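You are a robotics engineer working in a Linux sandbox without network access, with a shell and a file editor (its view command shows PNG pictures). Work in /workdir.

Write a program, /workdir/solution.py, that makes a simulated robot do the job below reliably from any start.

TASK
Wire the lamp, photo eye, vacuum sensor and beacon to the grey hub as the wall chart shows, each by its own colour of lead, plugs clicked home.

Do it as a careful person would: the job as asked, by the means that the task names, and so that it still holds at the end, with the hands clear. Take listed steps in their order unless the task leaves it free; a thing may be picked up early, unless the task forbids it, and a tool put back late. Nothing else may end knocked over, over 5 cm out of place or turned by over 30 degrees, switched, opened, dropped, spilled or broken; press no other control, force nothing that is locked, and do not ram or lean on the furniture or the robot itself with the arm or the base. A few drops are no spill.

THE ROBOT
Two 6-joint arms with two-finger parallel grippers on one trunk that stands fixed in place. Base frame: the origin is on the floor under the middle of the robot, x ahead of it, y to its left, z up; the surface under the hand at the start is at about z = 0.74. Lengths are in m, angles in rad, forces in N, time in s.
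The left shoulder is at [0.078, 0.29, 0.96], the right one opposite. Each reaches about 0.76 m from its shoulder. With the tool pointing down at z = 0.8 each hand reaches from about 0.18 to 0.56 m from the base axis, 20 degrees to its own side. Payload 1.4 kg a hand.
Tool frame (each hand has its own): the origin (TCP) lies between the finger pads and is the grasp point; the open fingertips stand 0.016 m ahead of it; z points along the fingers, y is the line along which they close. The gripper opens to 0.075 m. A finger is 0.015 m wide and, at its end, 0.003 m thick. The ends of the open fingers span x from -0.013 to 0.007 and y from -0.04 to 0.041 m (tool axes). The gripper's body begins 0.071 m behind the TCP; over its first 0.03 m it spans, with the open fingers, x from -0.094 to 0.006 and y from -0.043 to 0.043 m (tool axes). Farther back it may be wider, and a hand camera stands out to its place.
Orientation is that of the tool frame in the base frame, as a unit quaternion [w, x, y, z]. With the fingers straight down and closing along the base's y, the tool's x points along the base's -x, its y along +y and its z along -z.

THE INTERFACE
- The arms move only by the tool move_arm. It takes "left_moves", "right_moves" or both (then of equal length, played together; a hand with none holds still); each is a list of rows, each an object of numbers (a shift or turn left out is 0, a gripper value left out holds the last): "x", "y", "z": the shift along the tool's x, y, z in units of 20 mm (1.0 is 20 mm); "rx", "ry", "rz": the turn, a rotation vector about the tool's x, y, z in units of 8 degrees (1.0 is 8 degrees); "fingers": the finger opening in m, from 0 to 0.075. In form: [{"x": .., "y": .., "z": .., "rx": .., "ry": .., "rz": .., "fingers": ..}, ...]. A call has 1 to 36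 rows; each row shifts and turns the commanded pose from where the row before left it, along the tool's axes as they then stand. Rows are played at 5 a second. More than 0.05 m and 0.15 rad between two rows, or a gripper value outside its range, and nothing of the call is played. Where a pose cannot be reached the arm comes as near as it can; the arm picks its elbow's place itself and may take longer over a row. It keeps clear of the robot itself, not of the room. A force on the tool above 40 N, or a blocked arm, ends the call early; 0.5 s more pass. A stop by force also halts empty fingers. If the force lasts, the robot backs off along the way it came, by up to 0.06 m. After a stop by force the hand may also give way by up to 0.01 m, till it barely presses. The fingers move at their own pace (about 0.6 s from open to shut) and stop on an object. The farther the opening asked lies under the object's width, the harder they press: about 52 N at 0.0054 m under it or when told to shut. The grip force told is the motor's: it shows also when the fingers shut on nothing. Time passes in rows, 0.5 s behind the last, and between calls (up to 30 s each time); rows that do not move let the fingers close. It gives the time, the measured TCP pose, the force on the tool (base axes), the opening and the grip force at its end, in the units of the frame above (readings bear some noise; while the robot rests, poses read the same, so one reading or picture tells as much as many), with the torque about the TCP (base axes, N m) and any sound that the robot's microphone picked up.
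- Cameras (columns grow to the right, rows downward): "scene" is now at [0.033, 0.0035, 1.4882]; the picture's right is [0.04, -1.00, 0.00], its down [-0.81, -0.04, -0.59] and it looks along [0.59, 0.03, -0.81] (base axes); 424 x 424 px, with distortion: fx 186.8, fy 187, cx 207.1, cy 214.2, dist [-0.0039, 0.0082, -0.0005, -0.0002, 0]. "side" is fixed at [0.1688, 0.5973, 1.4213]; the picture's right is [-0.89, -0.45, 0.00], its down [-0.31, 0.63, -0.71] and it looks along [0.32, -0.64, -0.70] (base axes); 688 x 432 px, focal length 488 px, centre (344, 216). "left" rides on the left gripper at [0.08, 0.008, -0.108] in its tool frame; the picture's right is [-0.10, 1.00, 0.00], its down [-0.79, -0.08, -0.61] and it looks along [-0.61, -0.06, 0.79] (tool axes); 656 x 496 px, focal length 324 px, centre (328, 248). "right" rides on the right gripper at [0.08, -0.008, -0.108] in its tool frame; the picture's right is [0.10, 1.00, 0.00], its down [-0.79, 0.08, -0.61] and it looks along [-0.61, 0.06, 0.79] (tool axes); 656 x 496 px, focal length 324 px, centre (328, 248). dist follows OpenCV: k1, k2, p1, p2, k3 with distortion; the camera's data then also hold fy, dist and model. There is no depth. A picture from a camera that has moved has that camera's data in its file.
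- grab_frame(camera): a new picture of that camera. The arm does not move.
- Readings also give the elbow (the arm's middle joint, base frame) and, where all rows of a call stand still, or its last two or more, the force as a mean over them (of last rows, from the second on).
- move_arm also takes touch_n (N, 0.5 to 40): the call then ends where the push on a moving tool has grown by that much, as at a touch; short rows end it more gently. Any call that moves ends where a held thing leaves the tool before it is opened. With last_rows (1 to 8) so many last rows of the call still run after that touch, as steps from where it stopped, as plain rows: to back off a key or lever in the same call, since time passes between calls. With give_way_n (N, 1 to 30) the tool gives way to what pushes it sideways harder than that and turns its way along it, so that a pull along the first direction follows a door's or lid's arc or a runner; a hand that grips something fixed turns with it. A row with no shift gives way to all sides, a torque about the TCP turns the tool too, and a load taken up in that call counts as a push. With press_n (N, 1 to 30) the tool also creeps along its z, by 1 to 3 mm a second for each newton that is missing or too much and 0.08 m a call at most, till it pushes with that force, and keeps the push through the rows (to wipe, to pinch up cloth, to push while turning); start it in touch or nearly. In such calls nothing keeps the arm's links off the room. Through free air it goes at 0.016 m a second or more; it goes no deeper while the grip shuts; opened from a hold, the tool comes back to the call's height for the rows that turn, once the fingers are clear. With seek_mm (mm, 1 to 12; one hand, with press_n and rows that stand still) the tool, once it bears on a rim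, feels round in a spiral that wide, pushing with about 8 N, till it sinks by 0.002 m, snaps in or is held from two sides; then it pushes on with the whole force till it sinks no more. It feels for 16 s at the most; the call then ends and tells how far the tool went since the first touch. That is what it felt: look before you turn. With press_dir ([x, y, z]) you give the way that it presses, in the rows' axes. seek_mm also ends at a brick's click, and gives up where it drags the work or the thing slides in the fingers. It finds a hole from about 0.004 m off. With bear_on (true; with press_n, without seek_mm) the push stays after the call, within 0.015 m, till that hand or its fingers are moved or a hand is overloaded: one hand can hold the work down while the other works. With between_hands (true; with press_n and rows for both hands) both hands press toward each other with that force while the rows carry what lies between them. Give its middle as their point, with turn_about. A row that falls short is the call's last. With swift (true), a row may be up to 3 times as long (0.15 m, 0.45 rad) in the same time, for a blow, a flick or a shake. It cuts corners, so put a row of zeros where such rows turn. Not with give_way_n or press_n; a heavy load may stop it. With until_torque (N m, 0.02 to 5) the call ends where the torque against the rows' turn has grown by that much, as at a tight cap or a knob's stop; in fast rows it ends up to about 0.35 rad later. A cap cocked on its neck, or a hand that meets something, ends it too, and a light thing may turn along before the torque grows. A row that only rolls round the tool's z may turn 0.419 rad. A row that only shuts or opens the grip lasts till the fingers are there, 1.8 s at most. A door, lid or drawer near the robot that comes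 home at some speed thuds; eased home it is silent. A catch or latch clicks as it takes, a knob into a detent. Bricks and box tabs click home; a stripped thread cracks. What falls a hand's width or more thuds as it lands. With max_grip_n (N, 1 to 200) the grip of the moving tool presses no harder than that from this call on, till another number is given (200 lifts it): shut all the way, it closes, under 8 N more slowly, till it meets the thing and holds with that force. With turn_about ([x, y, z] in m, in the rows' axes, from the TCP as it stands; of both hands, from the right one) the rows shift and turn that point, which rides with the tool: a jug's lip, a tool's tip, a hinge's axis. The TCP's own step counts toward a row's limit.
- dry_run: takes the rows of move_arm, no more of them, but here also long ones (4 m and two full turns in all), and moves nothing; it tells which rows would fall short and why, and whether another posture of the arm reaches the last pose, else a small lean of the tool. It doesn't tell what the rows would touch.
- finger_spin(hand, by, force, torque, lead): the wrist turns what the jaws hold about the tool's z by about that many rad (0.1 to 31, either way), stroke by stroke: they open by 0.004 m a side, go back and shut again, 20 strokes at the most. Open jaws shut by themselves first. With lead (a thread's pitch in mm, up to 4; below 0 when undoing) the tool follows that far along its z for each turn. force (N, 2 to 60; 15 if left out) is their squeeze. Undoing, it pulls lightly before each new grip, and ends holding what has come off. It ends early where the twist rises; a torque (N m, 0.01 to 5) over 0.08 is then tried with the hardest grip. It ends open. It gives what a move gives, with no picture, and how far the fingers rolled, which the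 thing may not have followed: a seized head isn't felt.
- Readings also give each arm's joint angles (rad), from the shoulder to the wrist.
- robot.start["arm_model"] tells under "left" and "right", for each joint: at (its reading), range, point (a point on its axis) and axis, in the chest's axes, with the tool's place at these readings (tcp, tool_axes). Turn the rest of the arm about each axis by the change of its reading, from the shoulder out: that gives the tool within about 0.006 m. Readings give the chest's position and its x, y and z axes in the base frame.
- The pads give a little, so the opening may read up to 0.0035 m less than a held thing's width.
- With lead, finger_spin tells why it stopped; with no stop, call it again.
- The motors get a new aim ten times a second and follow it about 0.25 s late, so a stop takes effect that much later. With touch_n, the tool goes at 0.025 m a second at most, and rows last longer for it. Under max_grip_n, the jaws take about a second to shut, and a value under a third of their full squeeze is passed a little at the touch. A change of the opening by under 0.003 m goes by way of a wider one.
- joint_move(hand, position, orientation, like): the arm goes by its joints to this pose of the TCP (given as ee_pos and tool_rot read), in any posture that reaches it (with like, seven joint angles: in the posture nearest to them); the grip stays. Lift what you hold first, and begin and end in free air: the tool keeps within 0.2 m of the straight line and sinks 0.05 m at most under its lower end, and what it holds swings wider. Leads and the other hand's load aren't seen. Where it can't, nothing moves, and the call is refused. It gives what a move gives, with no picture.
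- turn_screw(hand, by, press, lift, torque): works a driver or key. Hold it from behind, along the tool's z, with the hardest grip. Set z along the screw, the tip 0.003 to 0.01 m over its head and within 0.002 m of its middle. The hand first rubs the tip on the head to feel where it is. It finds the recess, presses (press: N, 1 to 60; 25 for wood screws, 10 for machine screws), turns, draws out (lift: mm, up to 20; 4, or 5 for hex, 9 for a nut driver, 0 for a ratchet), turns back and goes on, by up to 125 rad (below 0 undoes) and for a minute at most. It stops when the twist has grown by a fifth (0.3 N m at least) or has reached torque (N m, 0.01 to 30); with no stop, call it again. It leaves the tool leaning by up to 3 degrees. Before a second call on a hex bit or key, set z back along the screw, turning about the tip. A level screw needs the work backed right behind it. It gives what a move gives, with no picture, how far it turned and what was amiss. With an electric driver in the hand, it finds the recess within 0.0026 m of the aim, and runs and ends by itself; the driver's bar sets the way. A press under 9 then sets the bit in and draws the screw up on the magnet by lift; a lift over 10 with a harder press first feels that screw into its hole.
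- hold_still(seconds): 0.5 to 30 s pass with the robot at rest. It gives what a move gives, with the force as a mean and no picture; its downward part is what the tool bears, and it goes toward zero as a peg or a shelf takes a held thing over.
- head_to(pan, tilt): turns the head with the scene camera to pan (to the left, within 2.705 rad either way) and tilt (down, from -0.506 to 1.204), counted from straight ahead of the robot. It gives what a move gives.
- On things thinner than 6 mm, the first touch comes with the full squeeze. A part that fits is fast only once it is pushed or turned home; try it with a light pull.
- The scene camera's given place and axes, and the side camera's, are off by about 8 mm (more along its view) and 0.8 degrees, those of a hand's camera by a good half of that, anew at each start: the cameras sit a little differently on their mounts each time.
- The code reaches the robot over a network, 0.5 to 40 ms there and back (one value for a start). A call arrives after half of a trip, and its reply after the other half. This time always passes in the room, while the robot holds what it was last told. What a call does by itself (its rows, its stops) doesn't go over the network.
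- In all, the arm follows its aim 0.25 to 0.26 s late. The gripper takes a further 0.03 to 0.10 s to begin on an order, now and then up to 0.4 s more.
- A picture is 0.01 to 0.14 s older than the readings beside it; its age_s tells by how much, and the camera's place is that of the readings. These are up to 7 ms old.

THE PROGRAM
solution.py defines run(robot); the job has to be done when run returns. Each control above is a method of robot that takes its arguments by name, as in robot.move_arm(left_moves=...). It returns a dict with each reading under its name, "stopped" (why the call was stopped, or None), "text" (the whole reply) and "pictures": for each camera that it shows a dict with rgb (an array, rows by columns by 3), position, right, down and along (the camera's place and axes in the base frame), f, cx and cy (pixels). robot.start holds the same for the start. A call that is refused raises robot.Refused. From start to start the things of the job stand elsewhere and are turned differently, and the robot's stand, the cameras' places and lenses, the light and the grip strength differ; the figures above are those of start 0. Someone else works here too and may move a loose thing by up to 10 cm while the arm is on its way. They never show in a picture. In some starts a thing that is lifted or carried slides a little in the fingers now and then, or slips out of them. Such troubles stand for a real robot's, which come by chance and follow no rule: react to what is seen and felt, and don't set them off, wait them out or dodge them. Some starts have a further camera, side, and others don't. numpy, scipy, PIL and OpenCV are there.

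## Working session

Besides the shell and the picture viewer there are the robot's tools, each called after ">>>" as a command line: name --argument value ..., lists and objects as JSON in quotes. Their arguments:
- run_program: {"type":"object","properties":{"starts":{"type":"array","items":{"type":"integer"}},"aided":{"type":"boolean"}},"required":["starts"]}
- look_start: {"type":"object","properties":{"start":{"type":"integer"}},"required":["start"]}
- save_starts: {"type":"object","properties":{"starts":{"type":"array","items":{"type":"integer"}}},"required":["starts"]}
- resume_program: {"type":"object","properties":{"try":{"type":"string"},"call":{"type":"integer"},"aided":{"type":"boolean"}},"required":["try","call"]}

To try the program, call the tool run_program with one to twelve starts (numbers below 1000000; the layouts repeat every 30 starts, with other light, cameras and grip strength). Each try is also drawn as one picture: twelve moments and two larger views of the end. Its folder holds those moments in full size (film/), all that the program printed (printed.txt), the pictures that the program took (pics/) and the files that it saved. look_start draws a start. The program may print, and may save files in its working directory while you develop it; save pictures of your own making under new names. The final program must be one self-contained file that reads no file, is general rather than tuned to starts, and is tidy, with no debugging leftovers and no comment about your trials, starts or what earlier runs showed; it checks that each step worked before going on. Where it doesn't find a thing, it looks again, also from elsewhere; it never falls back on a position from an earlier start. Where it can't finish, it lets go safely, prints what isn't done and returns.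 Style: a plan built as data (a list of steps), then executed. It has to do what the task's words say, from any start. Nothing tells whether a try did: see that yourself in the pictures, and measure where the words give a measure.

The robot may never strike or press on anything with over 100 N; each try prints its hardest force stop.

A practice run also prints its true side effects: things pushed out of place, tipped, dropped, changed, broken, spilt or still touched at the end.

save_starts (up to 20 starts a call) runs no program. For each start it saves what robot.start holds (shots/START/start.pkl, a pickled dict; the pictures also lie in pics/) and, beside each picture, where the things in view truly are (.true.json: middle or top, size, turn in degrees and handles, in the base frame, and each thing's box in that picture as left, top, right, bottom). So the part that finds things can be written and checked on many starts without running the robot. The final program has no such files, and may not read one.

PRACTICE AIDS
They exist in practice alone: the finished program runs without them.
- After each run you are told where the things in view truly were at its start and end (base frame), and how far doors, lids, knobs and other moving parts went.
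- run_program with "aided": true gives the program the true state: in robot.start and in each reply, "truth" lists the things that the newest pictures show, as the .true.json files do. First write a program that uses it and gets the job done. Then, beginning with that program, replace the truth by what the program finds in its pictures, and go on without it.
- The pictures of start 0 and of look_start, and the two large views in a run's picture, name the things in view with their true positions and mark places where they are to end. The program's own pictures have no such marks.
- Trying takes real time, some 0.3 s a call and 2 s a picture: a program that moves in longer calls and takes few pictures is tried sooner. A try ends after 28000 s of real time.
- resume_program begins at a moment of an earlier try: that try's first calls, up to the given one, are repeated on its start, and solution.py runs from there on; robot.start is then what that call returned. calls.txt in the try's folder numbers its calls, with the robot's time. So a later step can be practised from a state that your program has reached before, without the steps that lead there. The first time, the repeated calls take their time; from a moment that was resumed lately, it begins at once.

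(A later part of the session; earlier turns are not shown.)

```bash
cd /workdir; sed -n 1,340p src/f_job.py
```

```text
# ---------------------------------------------------------------- the job

PORTS, DEVICES = ("X1", "X2", "X3", "X4"), ("lamp", "eye", "vacuum", "beacon")
SURVEY_PLAN = [("find_row",), ("calibrate", "right"), ("calibrate", "left"), ("read_chart",)]
SURVEY_VIEWS = 10
MOST_ROUNDS, MOST_STEPS, MOST_SECONDS = 4, 45, 4000
MOST_SETBACKS, MOST_GRASPS, MOST_STROKES, MOST_TIDYINGS = 8, 10, 6, 6
SHIFTING_COST, DRAGGING_COST = 4.3, 8.8
LOOSE_RISE = 0.0005


class Wiring:
    def __init__(self, robot):
        self.bench = Bench()
        self.arms = [Arm(robot, hand, self.bench) for hand in SIDE]
        self.arms[0].other, self.arms[1].other = self.arms[::-1]
        self.last_known = {}
        self.tried = []
        self.disturbed = False

    @property
    def holder(self):
        return next((arm for arm in self.arms if arm.held), None)

    def arm(self, hand):
        return self.arms[list(SIDE).index(hand)]

    def missing(self):
        return [(colour, name) for colour, ends in self.bench.chart.items() for name in ends if name not in self.bench.plugged]

    # ---- getting to know the bench

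    def find_row(self):
        for x, arm in itertools.product((0.33, 0.26, 0.4, 0.3, 0.36), self.arms):
            if arm.sighting_count() == 0:
                known = bool(self.bench.calibration.sightings)
                with suppress(Setback):
                    arm.look_at(self.bench.hub * [known, 1, 1] + [x - 0.33 * known, -0.07 * SIDE[arm.hand], 0], 0.29, -UP)
        if not all(arm.sighting_count() for arm in self.arms):
            raise Setback("the row of sockets is not found")

    def calibrate(self, hand):
        """Find the camera's mount over the bare table, then the arm's errors from unlike views of the row."""
        arm = self.arm(hand)
        arm.other.park()
        best = 0
        for across in (0.22, 0.1, 0.3):
            above = np.array([min(self.bench.hub[0] + 0.1, 0.47), self.bench.hub[1] - across * SIDE[hand], 0.88])
            with suppress(Setback):
                arm.travel(arm.joints_for(above, FINGERS_DOWN))
            shots = []
            for width in (0.012, 0.04, OPEN):
                arm.grip(width)
                shots.append((arm.picture(), arm.width))
            mount, share = fit_mount(hand, shots)
            if share > best:
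                best, self.bench.calibration.mounts[hand] = share, mount
            if best > 0.6:
                break
        target = self.bench.hub + [0.02, -0.04 * SIDE[hand], 0]
        visited = [arm.joints]
        while arm.sighting_count() < SURVEY_VIEWS:
            if len(visited) > 3 * SURVEY_VIEWS:
                raise Setback(f"the {hand} camera does not make out the sockets")
            q = arm.viewpoints(target, [0.22, 0.29], [0.15, 0.45, 0.8])
            novelty = norm(q[:, None] - np.array(visited)).min(1)
            visited.append(q[np.argmax(novelty - 0.45 * norm(q - arm.joints))])
            with suppress(Setback):
                arm.travel(visited[-1])
                self.bench.note(arm.look(learn=True))

    def read_chart(self):
        middle = np.array([self.bench.hub[0] + WALL_BEHIND, self.bench.hub[1], 0.93])
        labels = {colour: [] for colour in COLOURS}
        for rises, arm, k in itertools.product(((0.05, -0.07), (0, -0.11), (0.1, -0.04)), self.arms, (0, 1)):
            with suppress(Setback):
                arm.other.park()
                q = arm.viewpoints(middle + rises[k] * UP, [0.32, 0.38], [0.9, 1.1, 1.3])
                R = forward(arm.hand, q)[1]
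                arm.travel(q[np.argmin(arm.effort(q) - 2 * (R @ CLEAR_SIGHT)[:, 0] + 2 * abs(R[:, 2, 1]))], OPEN)
                view = arm.look()
                for colour in COLOURS:
                    labels[colour] += chart_labels(view, middle, colour)
            if all(labels.values()):
                ports, devices = (read_words([[pair[end] for pair in pairs] for pairs in labels.values()], words)
                                  for end, words in enumerate((PORTS, DEVICES)))
                if ports and devices:
                    self.bench.chart = dict(zip(COLOURS, zip(ports, devices)))
                    return
        raise Setback("the wall chart cannot be read")

    def look_down_on(self, place, distance=0.26, sight=-UP):
        """A view of a place by the hand that gets the better one."""
        def cost(arm):
            with suppress(Setback):
                return arm.best_viewpoint(place, distance, sight)[0]
            return np.inf

        for arm in sorted(self.arms, key=cost):
            with suppress(Setback):
                return arm.look_at(place, distance, sight)
        raise Setback("neither camera can get a view")

    def note_empty(self, view):
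        """Take note of the sockets that were filled and show their hole again."""
        spots = ring_spots(view)
        for name, colour in list(self.bench.plugged.items()):
            socket = self.bench.sockets[name]
            if (norm(view.on_level(spots, socket[2]) - socket) < 0.008).any():
                self.bench.note_unplugged(name)
                self.last_known[colour] = socket

    def inspect(self):
        """Look at the seated plugs from the right and from the left, and tell how far each stands above its home.

        A plug that the leads hide counts as just on the limit.
        """
        bench, rises = self.bench, {name: [] for name in ROW}
        for way, names in itertools.product((1, -1), (DEVICES[:2], PORTS, DEVICES[2:])):
            middle = np.mean([bench.sockets[name] for name in names], 0) + SEATED * UP
            if bench.plugged.keys() & names:
                with suppress(Setback):
                    view = self.look_down_on(middle - [0, 0.035 * way, 0], 0.26, np.array([0.2, 0.8 * way, -0.55]))
                    self.note_empty(view)
                    for name, colour in bench.plugged.items():
                        if (rise := plug_rise(view, colour, bench.sockets[name])) is not None:
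                            rises[name].append(rise)
        return {name: np.median(rises[name] or LOOSE_RISE) for name in bench.plugged}

    # ---- picking a plug up

    def search(self, colour):
        """Look for loose plugs of a colour that lie flat: where they last were, then all over the table."""
        hub = self.bench.hub * [1, 1, 0] + TABLE * UP
        places = [self.last_known[colour] * [1, 1, 0] + TABLE * UP] if colour in self.last_known else []
        places += [plug.centre for plug in self.bench.lying if plug.colour == colour]
        scan = [hub + [x, y, 0] for x in (0.03, 0.2) for y in (0, 0.17, -0.17, 0.34, -0.34)]
        scan = [place for place in scan if all(norm(place - self.bench.sockets[name]) < LOOP_LENGTH
                                               for name, lead in self.bench.plugged.items() if lead == colour)]
        places += sorted(scan, key=lambda place: norm(place - (places or [hub])[0]))
        suspects = 0
        while places:
            with suppress(Setback):
                view = self.look_down_on(places.pop(0))
                if plugs := [plug for plug in self.bench.note(view) if plug.colour == colour]:
                    return plugs
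                if suspects < 3 and len(thick := self.bench.plug_places(view, colour)) > 2:
                    self.last_known[colour] = thick[norm(thick - np.median(thick, 0)).argmin()]
                    places.insert(0, self.last_known[colour] + [0.05 * suspects, 0, 0])
                    suspects += 1
        return []

    def doubt(self, grasp):
        """A cost for grasps like those that were tried before."""
        return sum(1 + (old.arm is grasp.arm) + (old.along == grasp.along) for old in self.tried
                   if norm(old.plug.centre - grasp.plug.centre) < 0.012)

    def pick(self, colour, sockets):
        plugs, options = self.search(colour), []
        for arm, passing in passing_costs(self.arms, sockets).items():
            for plug, (opening, tight) in itertools.product(plugs, ((PICK_OPENING, 0), (0.021, 0.5))):
                # The other plug is dragged along with this one, and must not end up against the row.
                tight += sum(35 * np.clip(self.bench.hub[0] + 0.1 - other.centre[0], 0, 0.06) for other in plugs
                             if other.centre[0] < plug.centre[0])
                tight += OVERHANG_COST * self.bench.overhang(plug.centre + 0.01 * plug.axis) * (len(self.tried) < 3)
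                ways = [(along, with_turning(passing, arm, plug), extra) for along, extra in ((FRONT_GRIP, 0), (0.0145, 0.6))]
                for along, angles, extra in ways + [(along, SHIFTING_ANGLES, SHIFTING_COST) for along in (0.003, -0.006)]:
                    grasp = table_grasp(arm, plug, along, angles, opening)
                    grasp.cost += extra + tight + clutter(self.bench, plug, along, opening) + self.doubt(grasp)
                    options.append(grasp)
        grasp = min(options, key=lambda option: option.cost, default=None)
        if grasp:
            self.last_known[colour] = grasp.plug.centre
        if not grasp or grasp.cost > DRAGGING_COST:
            return self.drag(colour)
        self.tried.append(grasp)
        arm, (p, R) = grasp.arm, grasp.pose()

        def look_again(view, place_spread):
            plug, share = track_plug(view, grasp.plug, 0.012, 0.2, place_spread, LYING_SPREADS[1])
            if share < 0.45:
                raise Setback(f"the {colour} plug is no longer where it was")
            grasp.plug = plug
            if not arm.fits(*grasp.pose()):
                raise Setback(f"the {arm.hand} arm has no room at the {colour} plug")
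            return grasp.pose()

        spread = LYING_SPREADS[0]
        if grasp.angle > 0 or abs(grasp.roll) > 0.2:
            p, R = look_again(arm.look_at(grasp.plug.centre, 0.22, -UP, R), spread)
            spread = [0.001, 0.001, 0.004]
        self.hover(grasp)
        p, R = look_again(arm.look(), spread)
        self.descend(grasp)
        if not arm.take(grasp.plug):
            raise Setback(f"the fingers did not close on the {colour} plug alone")
        self.bench.lying = [plug for plug in self.bench.lying if norm(plug.centre - grasp.plug.centre) > 0.01]
        arm.slide(lifted(p, R), R, 0.015, rest=1)
        return arm.check_held(arm.look())

    @staticmethod
    def hover(grasp):
        arm, (p, R) = grasp.arm, grasp.pose()
        arm.other.park()
        arm.travel(arm.joints_for(lifted(p, R), R), grasp.opening, rest=0)
        arm.slide(p - 0.025 * R[:, 2], R, 0.02, rest=1)

    @staticmethod
    def descend(grasp):
        arm, (p, R) = grasp.arm, grasp.pose()
        arm.settle(p - 0.02 * R[:, 2], R, 0.002, R[:, 2], 0.007)
        arm.settle(p + 0.0055 * UP, R, 0.0013, UP, 0.002)
        arm.settle(p + 0.0005 * UP, R, 0.001, UP, 0.001, steps=1)
        while arm.pose[0][2] - p[2] > 0.003 and arm.lag < 0.014:
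            arm.shift(-0.005 * UP)
        if norm(arm.pose[0] - p) > 0.006 + 0.007 * abs(grasp.roll):
            raise Setback("the fingers have come down on something")

    def drag(self, colour):
        """Pinch the lead near a loose plug that cannot be picked up as it lies, and draw it into the open."""
        bench = self.bench
        end = self.last_known.get(colour, bench.hub) * [1, 1, 0] + TABLE * UP
        view = self.look_down_on(np.array([np.clip(end[0], bench.hub[0] + 0.04, 0.58), end[1], TABLE]))
        plugs = [plug for plug in bench.note(view) if plug.colour == colour]
        places, directions = find_cable(view, colour)
        pieces = [Plug(colour, places[k], directions[k]) for k in np.flatnonzero(bench.in_the_open(view, places))]
        pieces += [Plug(colour, plug.centre - 0.026 * plug.axis - 0.002 * UP, plug.axis) for plug in plugs]
        options = []
        for piece, arm, (opening, tight) in itertools.product(pieces, self.arms, ((0.022, 0), (PINCH_OPENING, 0.6))):
            grasp = table_grasp(arm, piece, 0, PINCHING_ANGLES, opening)
            grasp.cost += tight + 40 * norm(piece.centre - end) + self.doubt(grasp)
            grasp.cost += OVERHANG_COST * bench.overhang(piece.centre)
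            options.append(grasp)
        grasp = min(options, key=lambda option: option.cost, default=None)
        if not grasp or not np.isfinite(grasp.cost):
            self.tried.clear()
            raise Setback(f"the {colour} lead offers no hold")
        self.tried.append(grasp)
        arm, (p, R) = grasp.arm, grasp.pose()
        goals = np.transpose(grid(bench.hub[0] + np.arange(0.08, 0.2, 0.02), np.arange(-0.3, 0.31, 0.03), [TABLE]))
        costs = arm.effort(arm.joints_for(p + goals - end, R)) + 4 * abs(goals[:, 1]) + 10 * abs(norm(goals - end) - 0.08)
        costs += 100 * np.maximum(0.01 - arm.room(arm.joints_for(p + goals - end, R), PICK_OPENING).min(-1), 0)
        costs += 6 * abs(goals[:, 0] - min(bench.hub[0] + 0.14, 0.5)) + [crowding(bench, goal, colour) for goal in goals]
        way = goals[costs.argmin()] - end
        self.hover(grasp)
        self.descend(grasp)
        arm.grip(0)
        high = p + np.clip(norm(grasp.plug.centre - end), 0.05, 0.1) * UP
        share = arm.draw([(place, R) for place in np.linspace(high, high + way, 5)], 0.013) / 5
        arm.slide(arm.pose[0] * [1, 1, 0] + (p[2] + 0.006) * UP, R)
        self.last_known[colour] = end + share * way
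        self.let_go(arm)

    def put_down(self, arm, sockets):
        if grasp := plan_laying(arm, sockets, len(self.tried)):
            p, R = grasp.pose()
            arm.other.park()
            arm.travel(arm.joints_for(lifted(p, R), R), rest=0)
            ends = p + (arm.held.centre + np.outer([-0.02, PIN_END], arm.held.axis)) @ R.T
            arm.slide(p + max(TABLE + 0.003 - ends[:, 2].min(), 0) * UP, R, rest=1)
        self.let_go(arm)

    def let_go(self, arm):
        if arm.held:
            self.last_known[arm.held.colour] = arm.pose[0]
        arm.held = None
        if arm.width < RELEASE_OPENING - 0.004:
            arm.grip(RELEASE_OPENING)
        p, R = arm.pose
        arm.slide(p - 0.025 * R[:, 2], R)
        arm.slide(lifted(p + 0.03 * UP, R), R, 0.02)

    # ---- passing it to the other hand

    def pass_over(self, giver, posture, along, angle, closing):
        taker, planned = giver.other, giver.held

        def taking_pose(plug):
            R = grasp_axes(plug.axis, unit(closing - plug.axis * (plug.axis @ closing)), angle)
            return plug.centre + along * plug.axis - R @ PAD, R

        taker.park()
        giver.travel(posture)
        giver.check_held(giver.look(learn=True))
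        if norm(giver.held.centre - planned.centre) > 0.004 or giver.held.axis @ planned.axis < 0.985:
            raise Setback("the plug has slid in the fingers")
        p, R = taking_pose(giver.held.moved(*giver.pose))
        above, behind, close, _ = taking_way(p, R)
        taker.travel(taker.joints_for(above, R), TAKE_OPENING, rest=0)
        try:
            taker.slide(behind, R, 0.02)
            best, plug = 0, None
            for aside in (0, 1, -1):
                taker.slide(close + 0.009 * aside * R[:, 1], R @ turn([0.14 * aside, 0, 0]), rest=1)
                found, share = find_offered(taker.look(), giver.held.moved(*giver.pose))
                if share > best:
                    best, plug = share, found
                if best > 0.78:
                    break
            if best < 0.45 or giver.width < GRIP_RANGE[0]:
                raise Setback(f"the {taker.hand} camera does not make out the offered plug")
            p, R = taking_pose(plug)
            taker.settle(p - 0.014 * R[:, 2], R, 0.003, R[:, 2], 0.006)
            taker.settle(p, R, 0.0011, R[:, 1], 0.001)
            if not taker.take(plug) and taker.width > GRIP_RANGE[1]:
                taker.grip(TAKE_OPENING)
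                taker.settle(p - 0.004 * plug.axis, R, 0.0011, R[:, 1], 0.001)
                taker.take(plug.moved(-0.002 * plug.axis, np.eye(3)))
            if not taker.held:
                raise Setback(f"the {taker.hand} fingers did not close on the plug alone")
        except Setback:
            taker.grip(TAKE_OPENING)
            taker.slide(behind, R)
            taker.slide(above, R, 0.02)
            raise
        giver.held = None
        giver.grip(RELEASE_OPENING)
        p, R = giver.pose
        giver.slide(p - WITHDRAWAL * R[:, 2], R, 0.015)
        giver.park()

    # ---- seating it

    def seat(self, arm, name, R):
        bench, seen = self.bench, []

        def over(place, height):
            axes = Rotation.align_vectors([-UP], [R @ arm.held.axis])[0].as_matrix() @ R
            return place + (PIN_END + height) * UP - axes @ arm.held.centre, axes

        def look():
            view = arm.look(learn=True)
            seen.append(arm.check_held(view))
            if (R @ arm.held.axis)[2] > -0.98:
                raise Setback("the plug has turned in the fingers")
            return find_ring(view, bench.sockets[name], 0.008)

        arm.other.park()
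```

```bash
cd /workdir; sed -n 340,670p src/f_job.py
```

```text
        arm.other.park()
        above = [arm.joints_for(*over(bench.sockets[name], height)) for height in (0.1, 0.075, 0.05)]
        arm.travel(next((q for q in above if arm.margin(q) > 0.07), above[-1]), rest=0)
        arm.slide(*over(bench.sockets[name], 0.04), 0.016)
        sight = unit(R @ (arm.held.centre - nominal_mount(arm.hand)[0]))
        aside = unit(R[:, 0] * [1, 1, 0]) * (-0.02 if sight[2] < -0.93 else 0)
        for offset in (aside, 0.018 * R[:, 1], -0.018 * R[:, 1]):
            arm.slide(*over(bench.sockets[name] + offset, 0.02), 0.016, rest=1)
            if (ring := look()) is not None:
                break
        else:
            ring = bench.sockets[name]
        obstructed = False
        for reach, doubt in ((0.009, 0), (0.012, 0.002), (0.012, -0.002)):
            if obstructed:
                self.wipe(arm, *over(ring, 0), np.pi * (doubt < 0))
            arm.settle(*over(ring, 0.009), 0.002, UP, 0.004)
            if (closer := look()) is not None and norm(closer - ring) < 0.004:
                ring = closer
            del bench.heard["snap"]
            hole = ring if obstructed else ring + doubt * R[:, arm.setbacks % 2] * [1, 1, 0]
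            arm.settle(*over(hole, 0.0025), 0.0007, UP, 0.0015)
            arm.settle(*over(hole, -0.004), 0.001, UP, 0.002, steps=2)
            self.push_home(arm, ring)
            if "snap" not in bench.heard:
                arm.rub(*over(ring, 0), reach, arm.held.centre + PIN_END * arm.held.axis)
                self.push_home(arm, ring)
            if "snap" in bench.heard:
                bench.plugged[name] = colour = arm.held.colour
                self.tried.clear()
                self.last_known.pop(colour, None)
                if bench.cramped and bench.narrow(name) and abs(angle := turn_wanted(arm, arm.joints, name)) > 0.3:
                    self.twist(arm, angle)
                arm.held = None
                return self.let_go(arm)
            obstructed = arm.pose[0][2] < over(ring, -0.0015)[0][2]
            arm.slide(*over(ring, 0.016))
            arm.anchor()
            if not any(seen):
                break
        arm.setbacks += 2
        raise Setback(f"the plug does not click home in {name}")

    @staticmethod
    def wipe(arm, p, R, bearing):
        """Draw the pin past the hole that it is over at this pose, to push off a lead that keeps the plug from going home."""
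        bearings, aside = grid(bearing + np.r_[0, 0.4, -0.4], [0.009, -0.009])
        ways = heading(bearings)
        strokes = p + aside[:, None] * np.cross(UP, ways) + np.linspace(-0.017 * ways, 0.032 * ways, 3)
        room = np.minimum(arm.room(arm.joints_for(strokes, R), SHUT).min((0, 2)), 0.006)
        if room.max() > 0:
            start, _, end = strokes[:, room.argmax()]
            arm.settle(start + 0.012 * UP, R, 0.003, UP, 0.004, steps=3)
            arm.settle(start - 0.001 * UP, R, 0.0015, UP, 0.001, steps=3)
            arm.shift(end - start, 0.006)
            arm.slide(end + 0.018 * UP, R)
            arm.slide(p + 0.018 * UP, R)

    def push_home(self, arm, ring):
        """Push the plug in harder and harder till it clicks, jams or gives way; tell whether it has borne the hardest push."""
        collar = arm.held.centre + SEATED * arm.held.axis
        for push in PUSHES:
            arm.exert(push, collar)
            p, R = arm.pose
            off = p + R @ collar - ring
            if "snap" in self.bench.heard or norm(off[:2]) > 0.007 or (push > PUSHES[0] and off[2] > 0.005):
                break
        arm.exert(0, collar)
        return push == PUSHES[-1]

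    @staticmethod
    def twist(arm, angle):
        """Turn a plug in its socket, stroke by stroke."""
        poses, at = plan_stroke(arm, np.sign(angle))
        steps = round(10 * abs(angle))
        for stroke in range(MOST_STROKES):
            if stroke:
                start = max(0, at - min(steps, 8))
                arm.grip(RELEASE_OPENING)
                arm.sweep(poses[start:at][::-1])
                arm.settle(*poses[start], 0.002, UP, 0.002, steps=3)
                arm.grip(0)
                at = start
            if ahead := poses[at + 1:at + 1 + steps]:
                arm.sweep(ahead)
            at, steps = at + len(ahead), steps - len(ahead)
            if steps < 2 or at < 2:
                break

    def take_seated(self, name):
        """Take hold of the plug in a socket, and tell with which arm."""
        bench = self.bench
        colour, socket = bench.plugged.pop(name), bench.sockets[name]
        held = plug_in_hand(colour, 0, REAR_GRIP)
        (cost, R), arm = min(((seating_pose(arm, held, name), arm) for arm in self.arms), key=lambda option: option[0][0])
        bench.plugged[name] = colour
        if not np.isfinite(cost):
            raise Setback(f"the plug in {name} is out of reach")
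        plug = Plug(colour, socket + (SEATED + 0.002) * UP, -UP)
        p = plug.centre - R @ held.centre
        arm.other.park()
        arm.travel(arm.joints_for(p + 0.09 * UP, R), TAKE_OPENING, rest=0)
        arm.slide(p + 0.035 * UP, R, rest=1)
        self.note_empty(view := arm.look(learn=True))
        if name not in bench.plugged:
            raise Setback(f"the plug has left {name}")
        found, share = track_plug(view, plug, 0.008, 0, [0.0015, 0.0015, 0.003], [0.01] * 3)
        plug = found if share > 0.6 else plug
        p = plug.centre - R @ held.centre
        arm.settle(p + 0.025 * UP, R, 0.002, UP, 0.006)
        arm.settle(p, R, 0.0013, UP, 0.002)
        if not arm.take(plug):
            if plug is not found and arm.width < 0.005:
                bench.note_unplugged(name)
            raise Setback(f"the fingers did not close on the plug in {name} alone")
        return arm

    def pull_out(self, arm, name):
        p, R = arm.pose
        arm.slide(p + 0.07 * UP, R, 0.008, rest=1)
        if arm.pose[0][2] < p[2] + 0.04:
            raise Setback(f"the plug does not come out of {name}")
        self.bench.note_unplugged(name)

    def press_again(self, name):
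        """Push home a plug that may have come loose in its socket. One that does not stand firm is seated anew."""
        bench = self.bench
        colour, pops, arm = bench.plugged[name], bench.heard["pop"], self.take_seated(name)
        firm = self.push_home(arm, bench.sockets[name]) and bench.heard["pop"] == pops
        if firm or "snap" in bench.heard:
            arm.held = None
            return self.let_go(arm)
        self.pull_out(arm, name)
        return self.connect(colour, *bench.chart[colour])

    def hang_out(self, name):
        """Unplug a lead whose other plug is not to be had, and lay it out afresh."""
        self.tried.clear()
        self.pull_out(arm := self.take_seated(name), name)
        for posture in plan_hanging(arm, self.bench.sockets[name]):
            arm.travel(posture, rest=6)

    # ---- keeping the leads off the robot

    def loops_on_robot(self):
        """Of each lead that reaches the robot's platform, either socket and a place on its strand just short of that."""
        bench = self.bench
        x, y, z = grid([-0.008, 0.002, 0.028], np.arange(-0.42, 0.42, 0.002), np.arange(-0.05, 0.026, 0.005))
        places, count = PLATFORM_EDGE + np.c_[x, y, z], 0
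        misses = {colour: np.zeros(len(places)) for colour in COLOURS}
        for across in np.linspace(*np.clip(bench.hub[1] + np.array([-0.25, 0.25]), -0.28, 0.28), 7):
            view = self.look_down_on(PLATFORM_EDGE + [0.02, across, 0], 0.22)
            pixels = view.project(places)
            past_housings = bench.housing_distance(view.on_level(pixels, TABLE + 0.02), ("lamp", "eye")) > 0.008
            shown = view.shows(places) & (past_housings | (x > 0.01)) & ((view.place[0] > PLATFORM_EDGE[0]) | (z >= 0))
            count += shown
            for colour, miss in misses.items():
                gaps = cv2.distanceTransform(1 - view.mask[colour], cv2.DIST_L2, 5)
                np.maximum(miss, shown * sample(gaps, pixels) / view.scale(places), out=miss)
        loops = []
        for colour, miss in misses.items():
            detour = sum(norm(places - bench.sockets[end] - PLUG_TOP) for end in self.bench.chart[colour])
            lead = (miss < 0.002) & (count > 1) & (detour < LOOP_LENGTH)
            if len(touching := places[lead & (x < 0.01)]):
                strands = places[lead & (x > 0.01)]
                strands = strands[norm(strands[:, None] - touching).min(1) < 0.05]
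                strands = strands if len(strands) else touching
                for name in bench.chart[colour][::-1]:
                    outward = strands[:, 1] * np.sign(bench.span(name)[1])
                    strand = strands[outward < outward.min() + 0.016]
                    loops.append((name, np.array([places[:, 0].max(), *np.median(strand[:, 1:], 0)])))
        return loops

    def wind_away(self, name):
        """Turn a seated plug so that its lead leans toward the wall."""
        arm = self.take_seated(name)
        self.twist(arm, -1.5 * np.sign(self.bench.span(name)[1]))
        arm.held = None
        self.let_go(arm)

    def swing_away(self, name, strand):
        """Pinch a strand of a tall loop and lead it round its plug."""
        pinch = np.minimum(strand - 0.004 * UP, [np.inf, np.inf, PLATFORM_EDGE[2]])
        socket = min((self.bench.sockets[end] for end in (name, self.bench.partner(name))), key=lambda end: norm(end - pinch))
        cost, arm, poses = min((plan_swinging(arm, pinch, socket) for arm in self.arms), key=lambda plan: plan[0])
        if not np.isfinite(cost):
            raise Setback(f"the lead in {name} is out of reach")
        p, R = poses[0]
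        arm.other.park()
        arm.travel(arm.joints_for(p + 0.07 * UP, R), 0.05, rest=0)
        arm.slide(p + 0.02 * UP, R)
        arm.settle(p, R, 0.003, UP, 0.003, steps=3)
        arm.grip(0)
        if arm.draw(poses, 0.01) == len(poses):
            p, R = poses[-1]
            outward = unit((p - socket) * [1, 1, 0])
            arm.grip(0.008)
            arm.draw([(p + s * outward - min(s, p[2] - socket[2] - 0.04) * UP, R) for s in np.arange(0.008, 0.13, 0.008)], 0.008)
        arm.grip(0.05)
        p, R = arm.pose
        arm.slide(p + 0.07 * UP, R)

    def tidy(self):
        """Turn away the loops of lead that have come to rest on the robot since they were last looked at."""
        if not (self.bench.cramped and self.disturbed):
            return
        for count in range(MOST_TIDYINGS + 1):
            self.disturbed = False
            with suppress(Setback):
                if not (loops := self.loops_on_robot()):
                    return
                name, strand = loops[count % len(loops)]
                remedy = (self.swing_away, name, strand) if self.bench.narrow(name) and count % 3 < 2 else (self.wind_away, name)
                if count < MOST_TIDYINGS:
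                    self.attempt(*remedy)
        print("not done: a lead may still touch the robot")

    # ---- one lead after the other

    def advance(self, colour, sockets):
        """Do the next thing that brings a plug of this colour nearer to one of the sockets."""
        arm = self.holder
        if arm is None:
            stuck = len(sockets) == 1 and (self.arms[0].setbacks == 4 or len(self.tried) > MOST_GRASPS)
            return self.hang_out(self.bench.partner(*sockets)) if stuck else self.pick(colour, sockets)
        if arm.width < 0.001:
            return self.let_go(arm)
        if arm.width > GRIP_RANGE[0] and arm.setbacks < 3:
            if held_along(arm.held) < 0.008 and arm.held.axis[2] > 0.5:
                options = {name: seating_pose(arm, arm.held, name) for name in sockets}
                name = min(options, key=lambda n: options[n][0] + sockets[n])
                if np.isfinite(options[name][0]):
                    return self.seat(arm, name, options[name][1])
            if passing := plan_passing(arm, sockets):
                return self.pass_over(arm, *passing)
        return self.put_down(arm, sockets) if arm.setbacks < 6 else self.let_go(arm)

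    def recover(self):
        """Bring hands that a setback has left among the things up into the clear."""
        for arm in self.arms:
            arm.setbacks += 1
            p, R = arm.pose
            with suppress(Setback):
                if arm.held and self.bench.plugged_distance(p + R @ arm.held.centre) < 0:
                    arm.held = None
                if arm.held and p[2] < OVER_LEADS - 0.01:
                    arm.slide(p + (OVER_LEADS - p[2]) * UP, R)
                elif not arm.held and (p[2] < TRAVEL_FLOOR + 0.025 or arm.width < GRIP_RANGE[1]):
                    self.let_go(arm)

    def attempt(self, action, *arguments):
        """Do something, and tell whether it went without a setback."""
        self.disturbed = True
        try:
            action(*arguments)
        except Setback as setback:
            print(f"setback: {setback}")
            self.recover()
            return False
        for arm in self.arms:
            arm.setbacks = 0
        return True

    def reluctance(self, colour, port, device):
        """The cost of beginning with either socket. If cramped, the first is the one on the side of the lead's bend."""
        bench = self.bench
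        if not bench.cramped or self.holder or colour in bench.plugged.values():
            return {port: 0, device: 0.8}
        bend = -sum(plug.axis[1] for plug in [plug for plug in bench.lying if plug.colour == colour] or self.search(colour))
        return dict(zip(sorted((port, device), key=lambda name: -bend * bench.sockets[name][1]), (0, 5)))

    def connect(self, colour, port, device):
        reluctance = self.reluctance(colour, port, device)
        for _ in range(MOST_STEPS):
            sockets = {name: extra for name, extra in reluctance.items() if name not in self.bench.plugged}
            if not sockets or self.arms[0].setbacks > MOST_SETBACKS or self.arms[0].reply["time"] > MOST_SECONDS:
                break
            self.attempt(self.advance, colour, sockets)
        if self.holder:
            self.attempt(self.put_down, self.holder, {port: 0})
        if self.holder:
            self.attempt(self.let_go, self.holder)
        for arm in self.arms:
            arm.setbacks = 0

    def secure(self, always):
        """Check the seated plugs, if one was heard to pop or in any case. A loose one may still stand in its socket."""
        bench = self.bench
        rises = self.inspect() if always or "pop" in bench.heard else {}
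        pops = bench.heard.pop("pop", 0)
        for name in sorted(rises, key=rises.get, reverse=True):
            if rises[name] > LOOSE_RISE or pops > 0:
                del bench.heard["snap"]
                if not any(name not in bench.plugged or self.attempt(self.press_again, name) for _ in range(3)):
                    print(f"not done: the plug in {name} may be loose")
                pops -= bench.heard["snap"]

    def plan_wiring(self):
        """The steps that are still to do. Tall loops come last, as they hang over the table; else the nearest lead is first."""
        def rank(colour):
            places = [plug.centre[0] for plug in self.bench.lying if plug.colour == colour]
            return self.bench.narrow(self.bench.chart[colour][0]), min(places, default=np.inf)

        colours = sorted(dict(self.missing()), key=rank)
        steps = [step for colour in colours for step in (("connect", colour, *self.bench.chart[colour]), ("secure", False))]
        return steps + [("tidy",), ("secure", bool(steps)), ("tidy",), ("secure", False)]

    def stand_clear(self):
        for arm in self.arms + self.arms[:1]:
            with suppress(Setback):
                arm.park(0.1)

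    def execute(self, plan):
        for name, *arguments in plan:
            getattr(self, name)(*arguments)


def run(robot):
    job = Wiring(robot)
    try:
        job.execute(SURVEY_PLAN)
        for _ in range(MOST_ROUNDS):
            job.execute(job.plan_wiring())
    except Setback as setback:
        print(f"not finished: {setback}")
    job.stand_clear()
    for colour, name in job.missing():
        print(f"not done: the {colour} lead is not plugged into {name}")
    if "pop" in job.bench.heard:
        print("not done: a plug was heard to come loose")
```

```bash
cd /workdir; ls runs/059_start412/pics/*.png | tail -8; tail -30 runs/059_start412/calls.txt | cut -c1-200; ls runs/059_start419/pics/*.png | tail -40; ls dev; cat runs/059_start412/pics/641_left.json
```

```text
runs/059_start412/pics/614_right.png
runs/059_start412/pics/616_right.png
runs/059_start412/pics/630_right.png
runs/059_start412/pics/632_right.png
runs/059_start412/pics/634_right.png
runs/059_start412/pics/637_left.png
runs/059_start412/pics/639_left.png
runs/059_start412/pics/641_left.png
564 785.1 s move_arm
565 785.2 s grab_frame
566 786.3 s move_arm
567 786.3 s grab_frame
568 787.2 s move_arm
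569 787.9 s move_arm
570 788.7 s move_arm
571 789.4 s move_arm
572 790.9 s move_arm
573 792.7 s move_arm
574 794.8 s move_arm
575 796.1 s move_arm
576 797.3 s move_arm
577 798.4 s move_arm
578 799.2 s joint_move
579 804.0 s move_arm
580 804.0 s grab_frame
581 806.1 s move_arm
582 806.1 s grab_frame
583 808.5 s move_arm
584 808.5 s grab_frame
585 812.0 s move_arm
586 815.6 s move_arm
587 815.6 s grab_frame
588 817.8 s move_arm
589 817.8 s grab_frame
590 820.1 s move_arm
591 820.1 s grab_frame
592 825.0 s move_arm
593 826.9 s move_arm
runs/059_start419/pics/683_right.png
runs/059_start419/pics/685_right.png
runs/059_start419/pics/687_right.png
runs/059_start419/pics/691_left.png
runs/059_start419/pics/693_left.png
runs/059_start419/pics/695_left.png
runs/059_start419/pics/697_left.png
runs/059_start419/pics/699_left.png
runs/059_start419/pics/701_left.png
runs/059_start419/pics/703_left.png
runs/059_start419/pics/705_left.png
runs/059_start419/pics/707_left.png
runs/059_start419/pics/709_left.png
runs/059_start419/pics/711_left.png
runs/059_start419/pics/713_left.png
runs/059_start419/pics/715_left.png
runs/059_start419/pics/718_right.png
runs/059_start419/pics/720_right.png
runs/059_start419/pics/722_right.png
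runs/059_start419/pics/724_right.png
runs/059_start419/pics/727_left.png
runs/059_start419/pics/732_right.png
runs/059_start419/pics/743_right.png
runs/059_start419/pics/745_right.png
runs/059_start419/pics/762_left.png
runs/059_start419/pics/765_right.png
runs/059_start419/pics/768_right.png
runs/059_start419/pics/777_right.png
runs/059_start419/pics/781_right.png
runs/059_start419/pics/783_right.png
runs/059_start419/pics/785_right.png
runs/059_start419/pics/788_right.png
runs/059_start419/pics/802_right.png
runs/059_start419/pics/816_right.png
runs/059_start419/pics/818_right.png
runs/059_start419/pics/820_right.png
runs/059_start419/pics/822_right.png
runs/059_start419/pics/824_right.png
runs/059_start419/pics/826_right.png
runs/059_start419/pics/829_left.png
ba.py
ba0.pkl
ba1.pkl
ba13.pkl
base.py
batch.sh
bl.py
build.sh
c1.py
cams0.pkl
ch.py
cr.py
e.py
ed.py
em.py
em2.py
exp.py
f1.py
fing.pkl
fing.py
g1.py
geo.py
h1.py
hi.py
hi2.py
hi3.py
hi4.py
hk.py
ho.py
ho2.py
ho3.py
hook.py
kin.py
l1.py
l2.py
lay.py
lg.sh
lib.py
ln.py
ln2.py
ls.py
lv.py
mkres.py
mm.py
mont.py
mz.py
names.py
o.py
o2.py
obs.py
obs0.pkl
obs1.pkl
obs13.pkl
ov.py
pb.py
prof.py
pv.py
resume.py
rid.py
rid2.py
rid3.py
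rod.py
rod1.py
rod2.py
rod3.py
rod4.py
rod5.py
rp.py
rs.py
s1.py
s2.py
s3.py
s4.py
s5.py
se.py
se2.py
se3.py
se4.py
se5.py
sf.py
sf2.py
sf3.py
show.py
sm.py
smoke.py
sol.py
sp.py
st.py
st2.py
sy.py
t.py
t1.py
t2.py
t3.py
t348.py
t4.py
t5.py
tru.py
tw1.py
tw2.py
twin.py
vis.py
vw.py
w1.py
w2.py
wb.py
wr.py
zm.py
zoom.py
{"position": [0.374, -0.0095, 1.0319], "right": [0.4193, -0.7398, 0.5263], "down": [-0.85, -0.116, 0.514], "along": [-0.3191, -0.6628, -0.6774], "f": 324.3, "cx": 328.0, "cy": 248.0, "age_s": 0.022}
```

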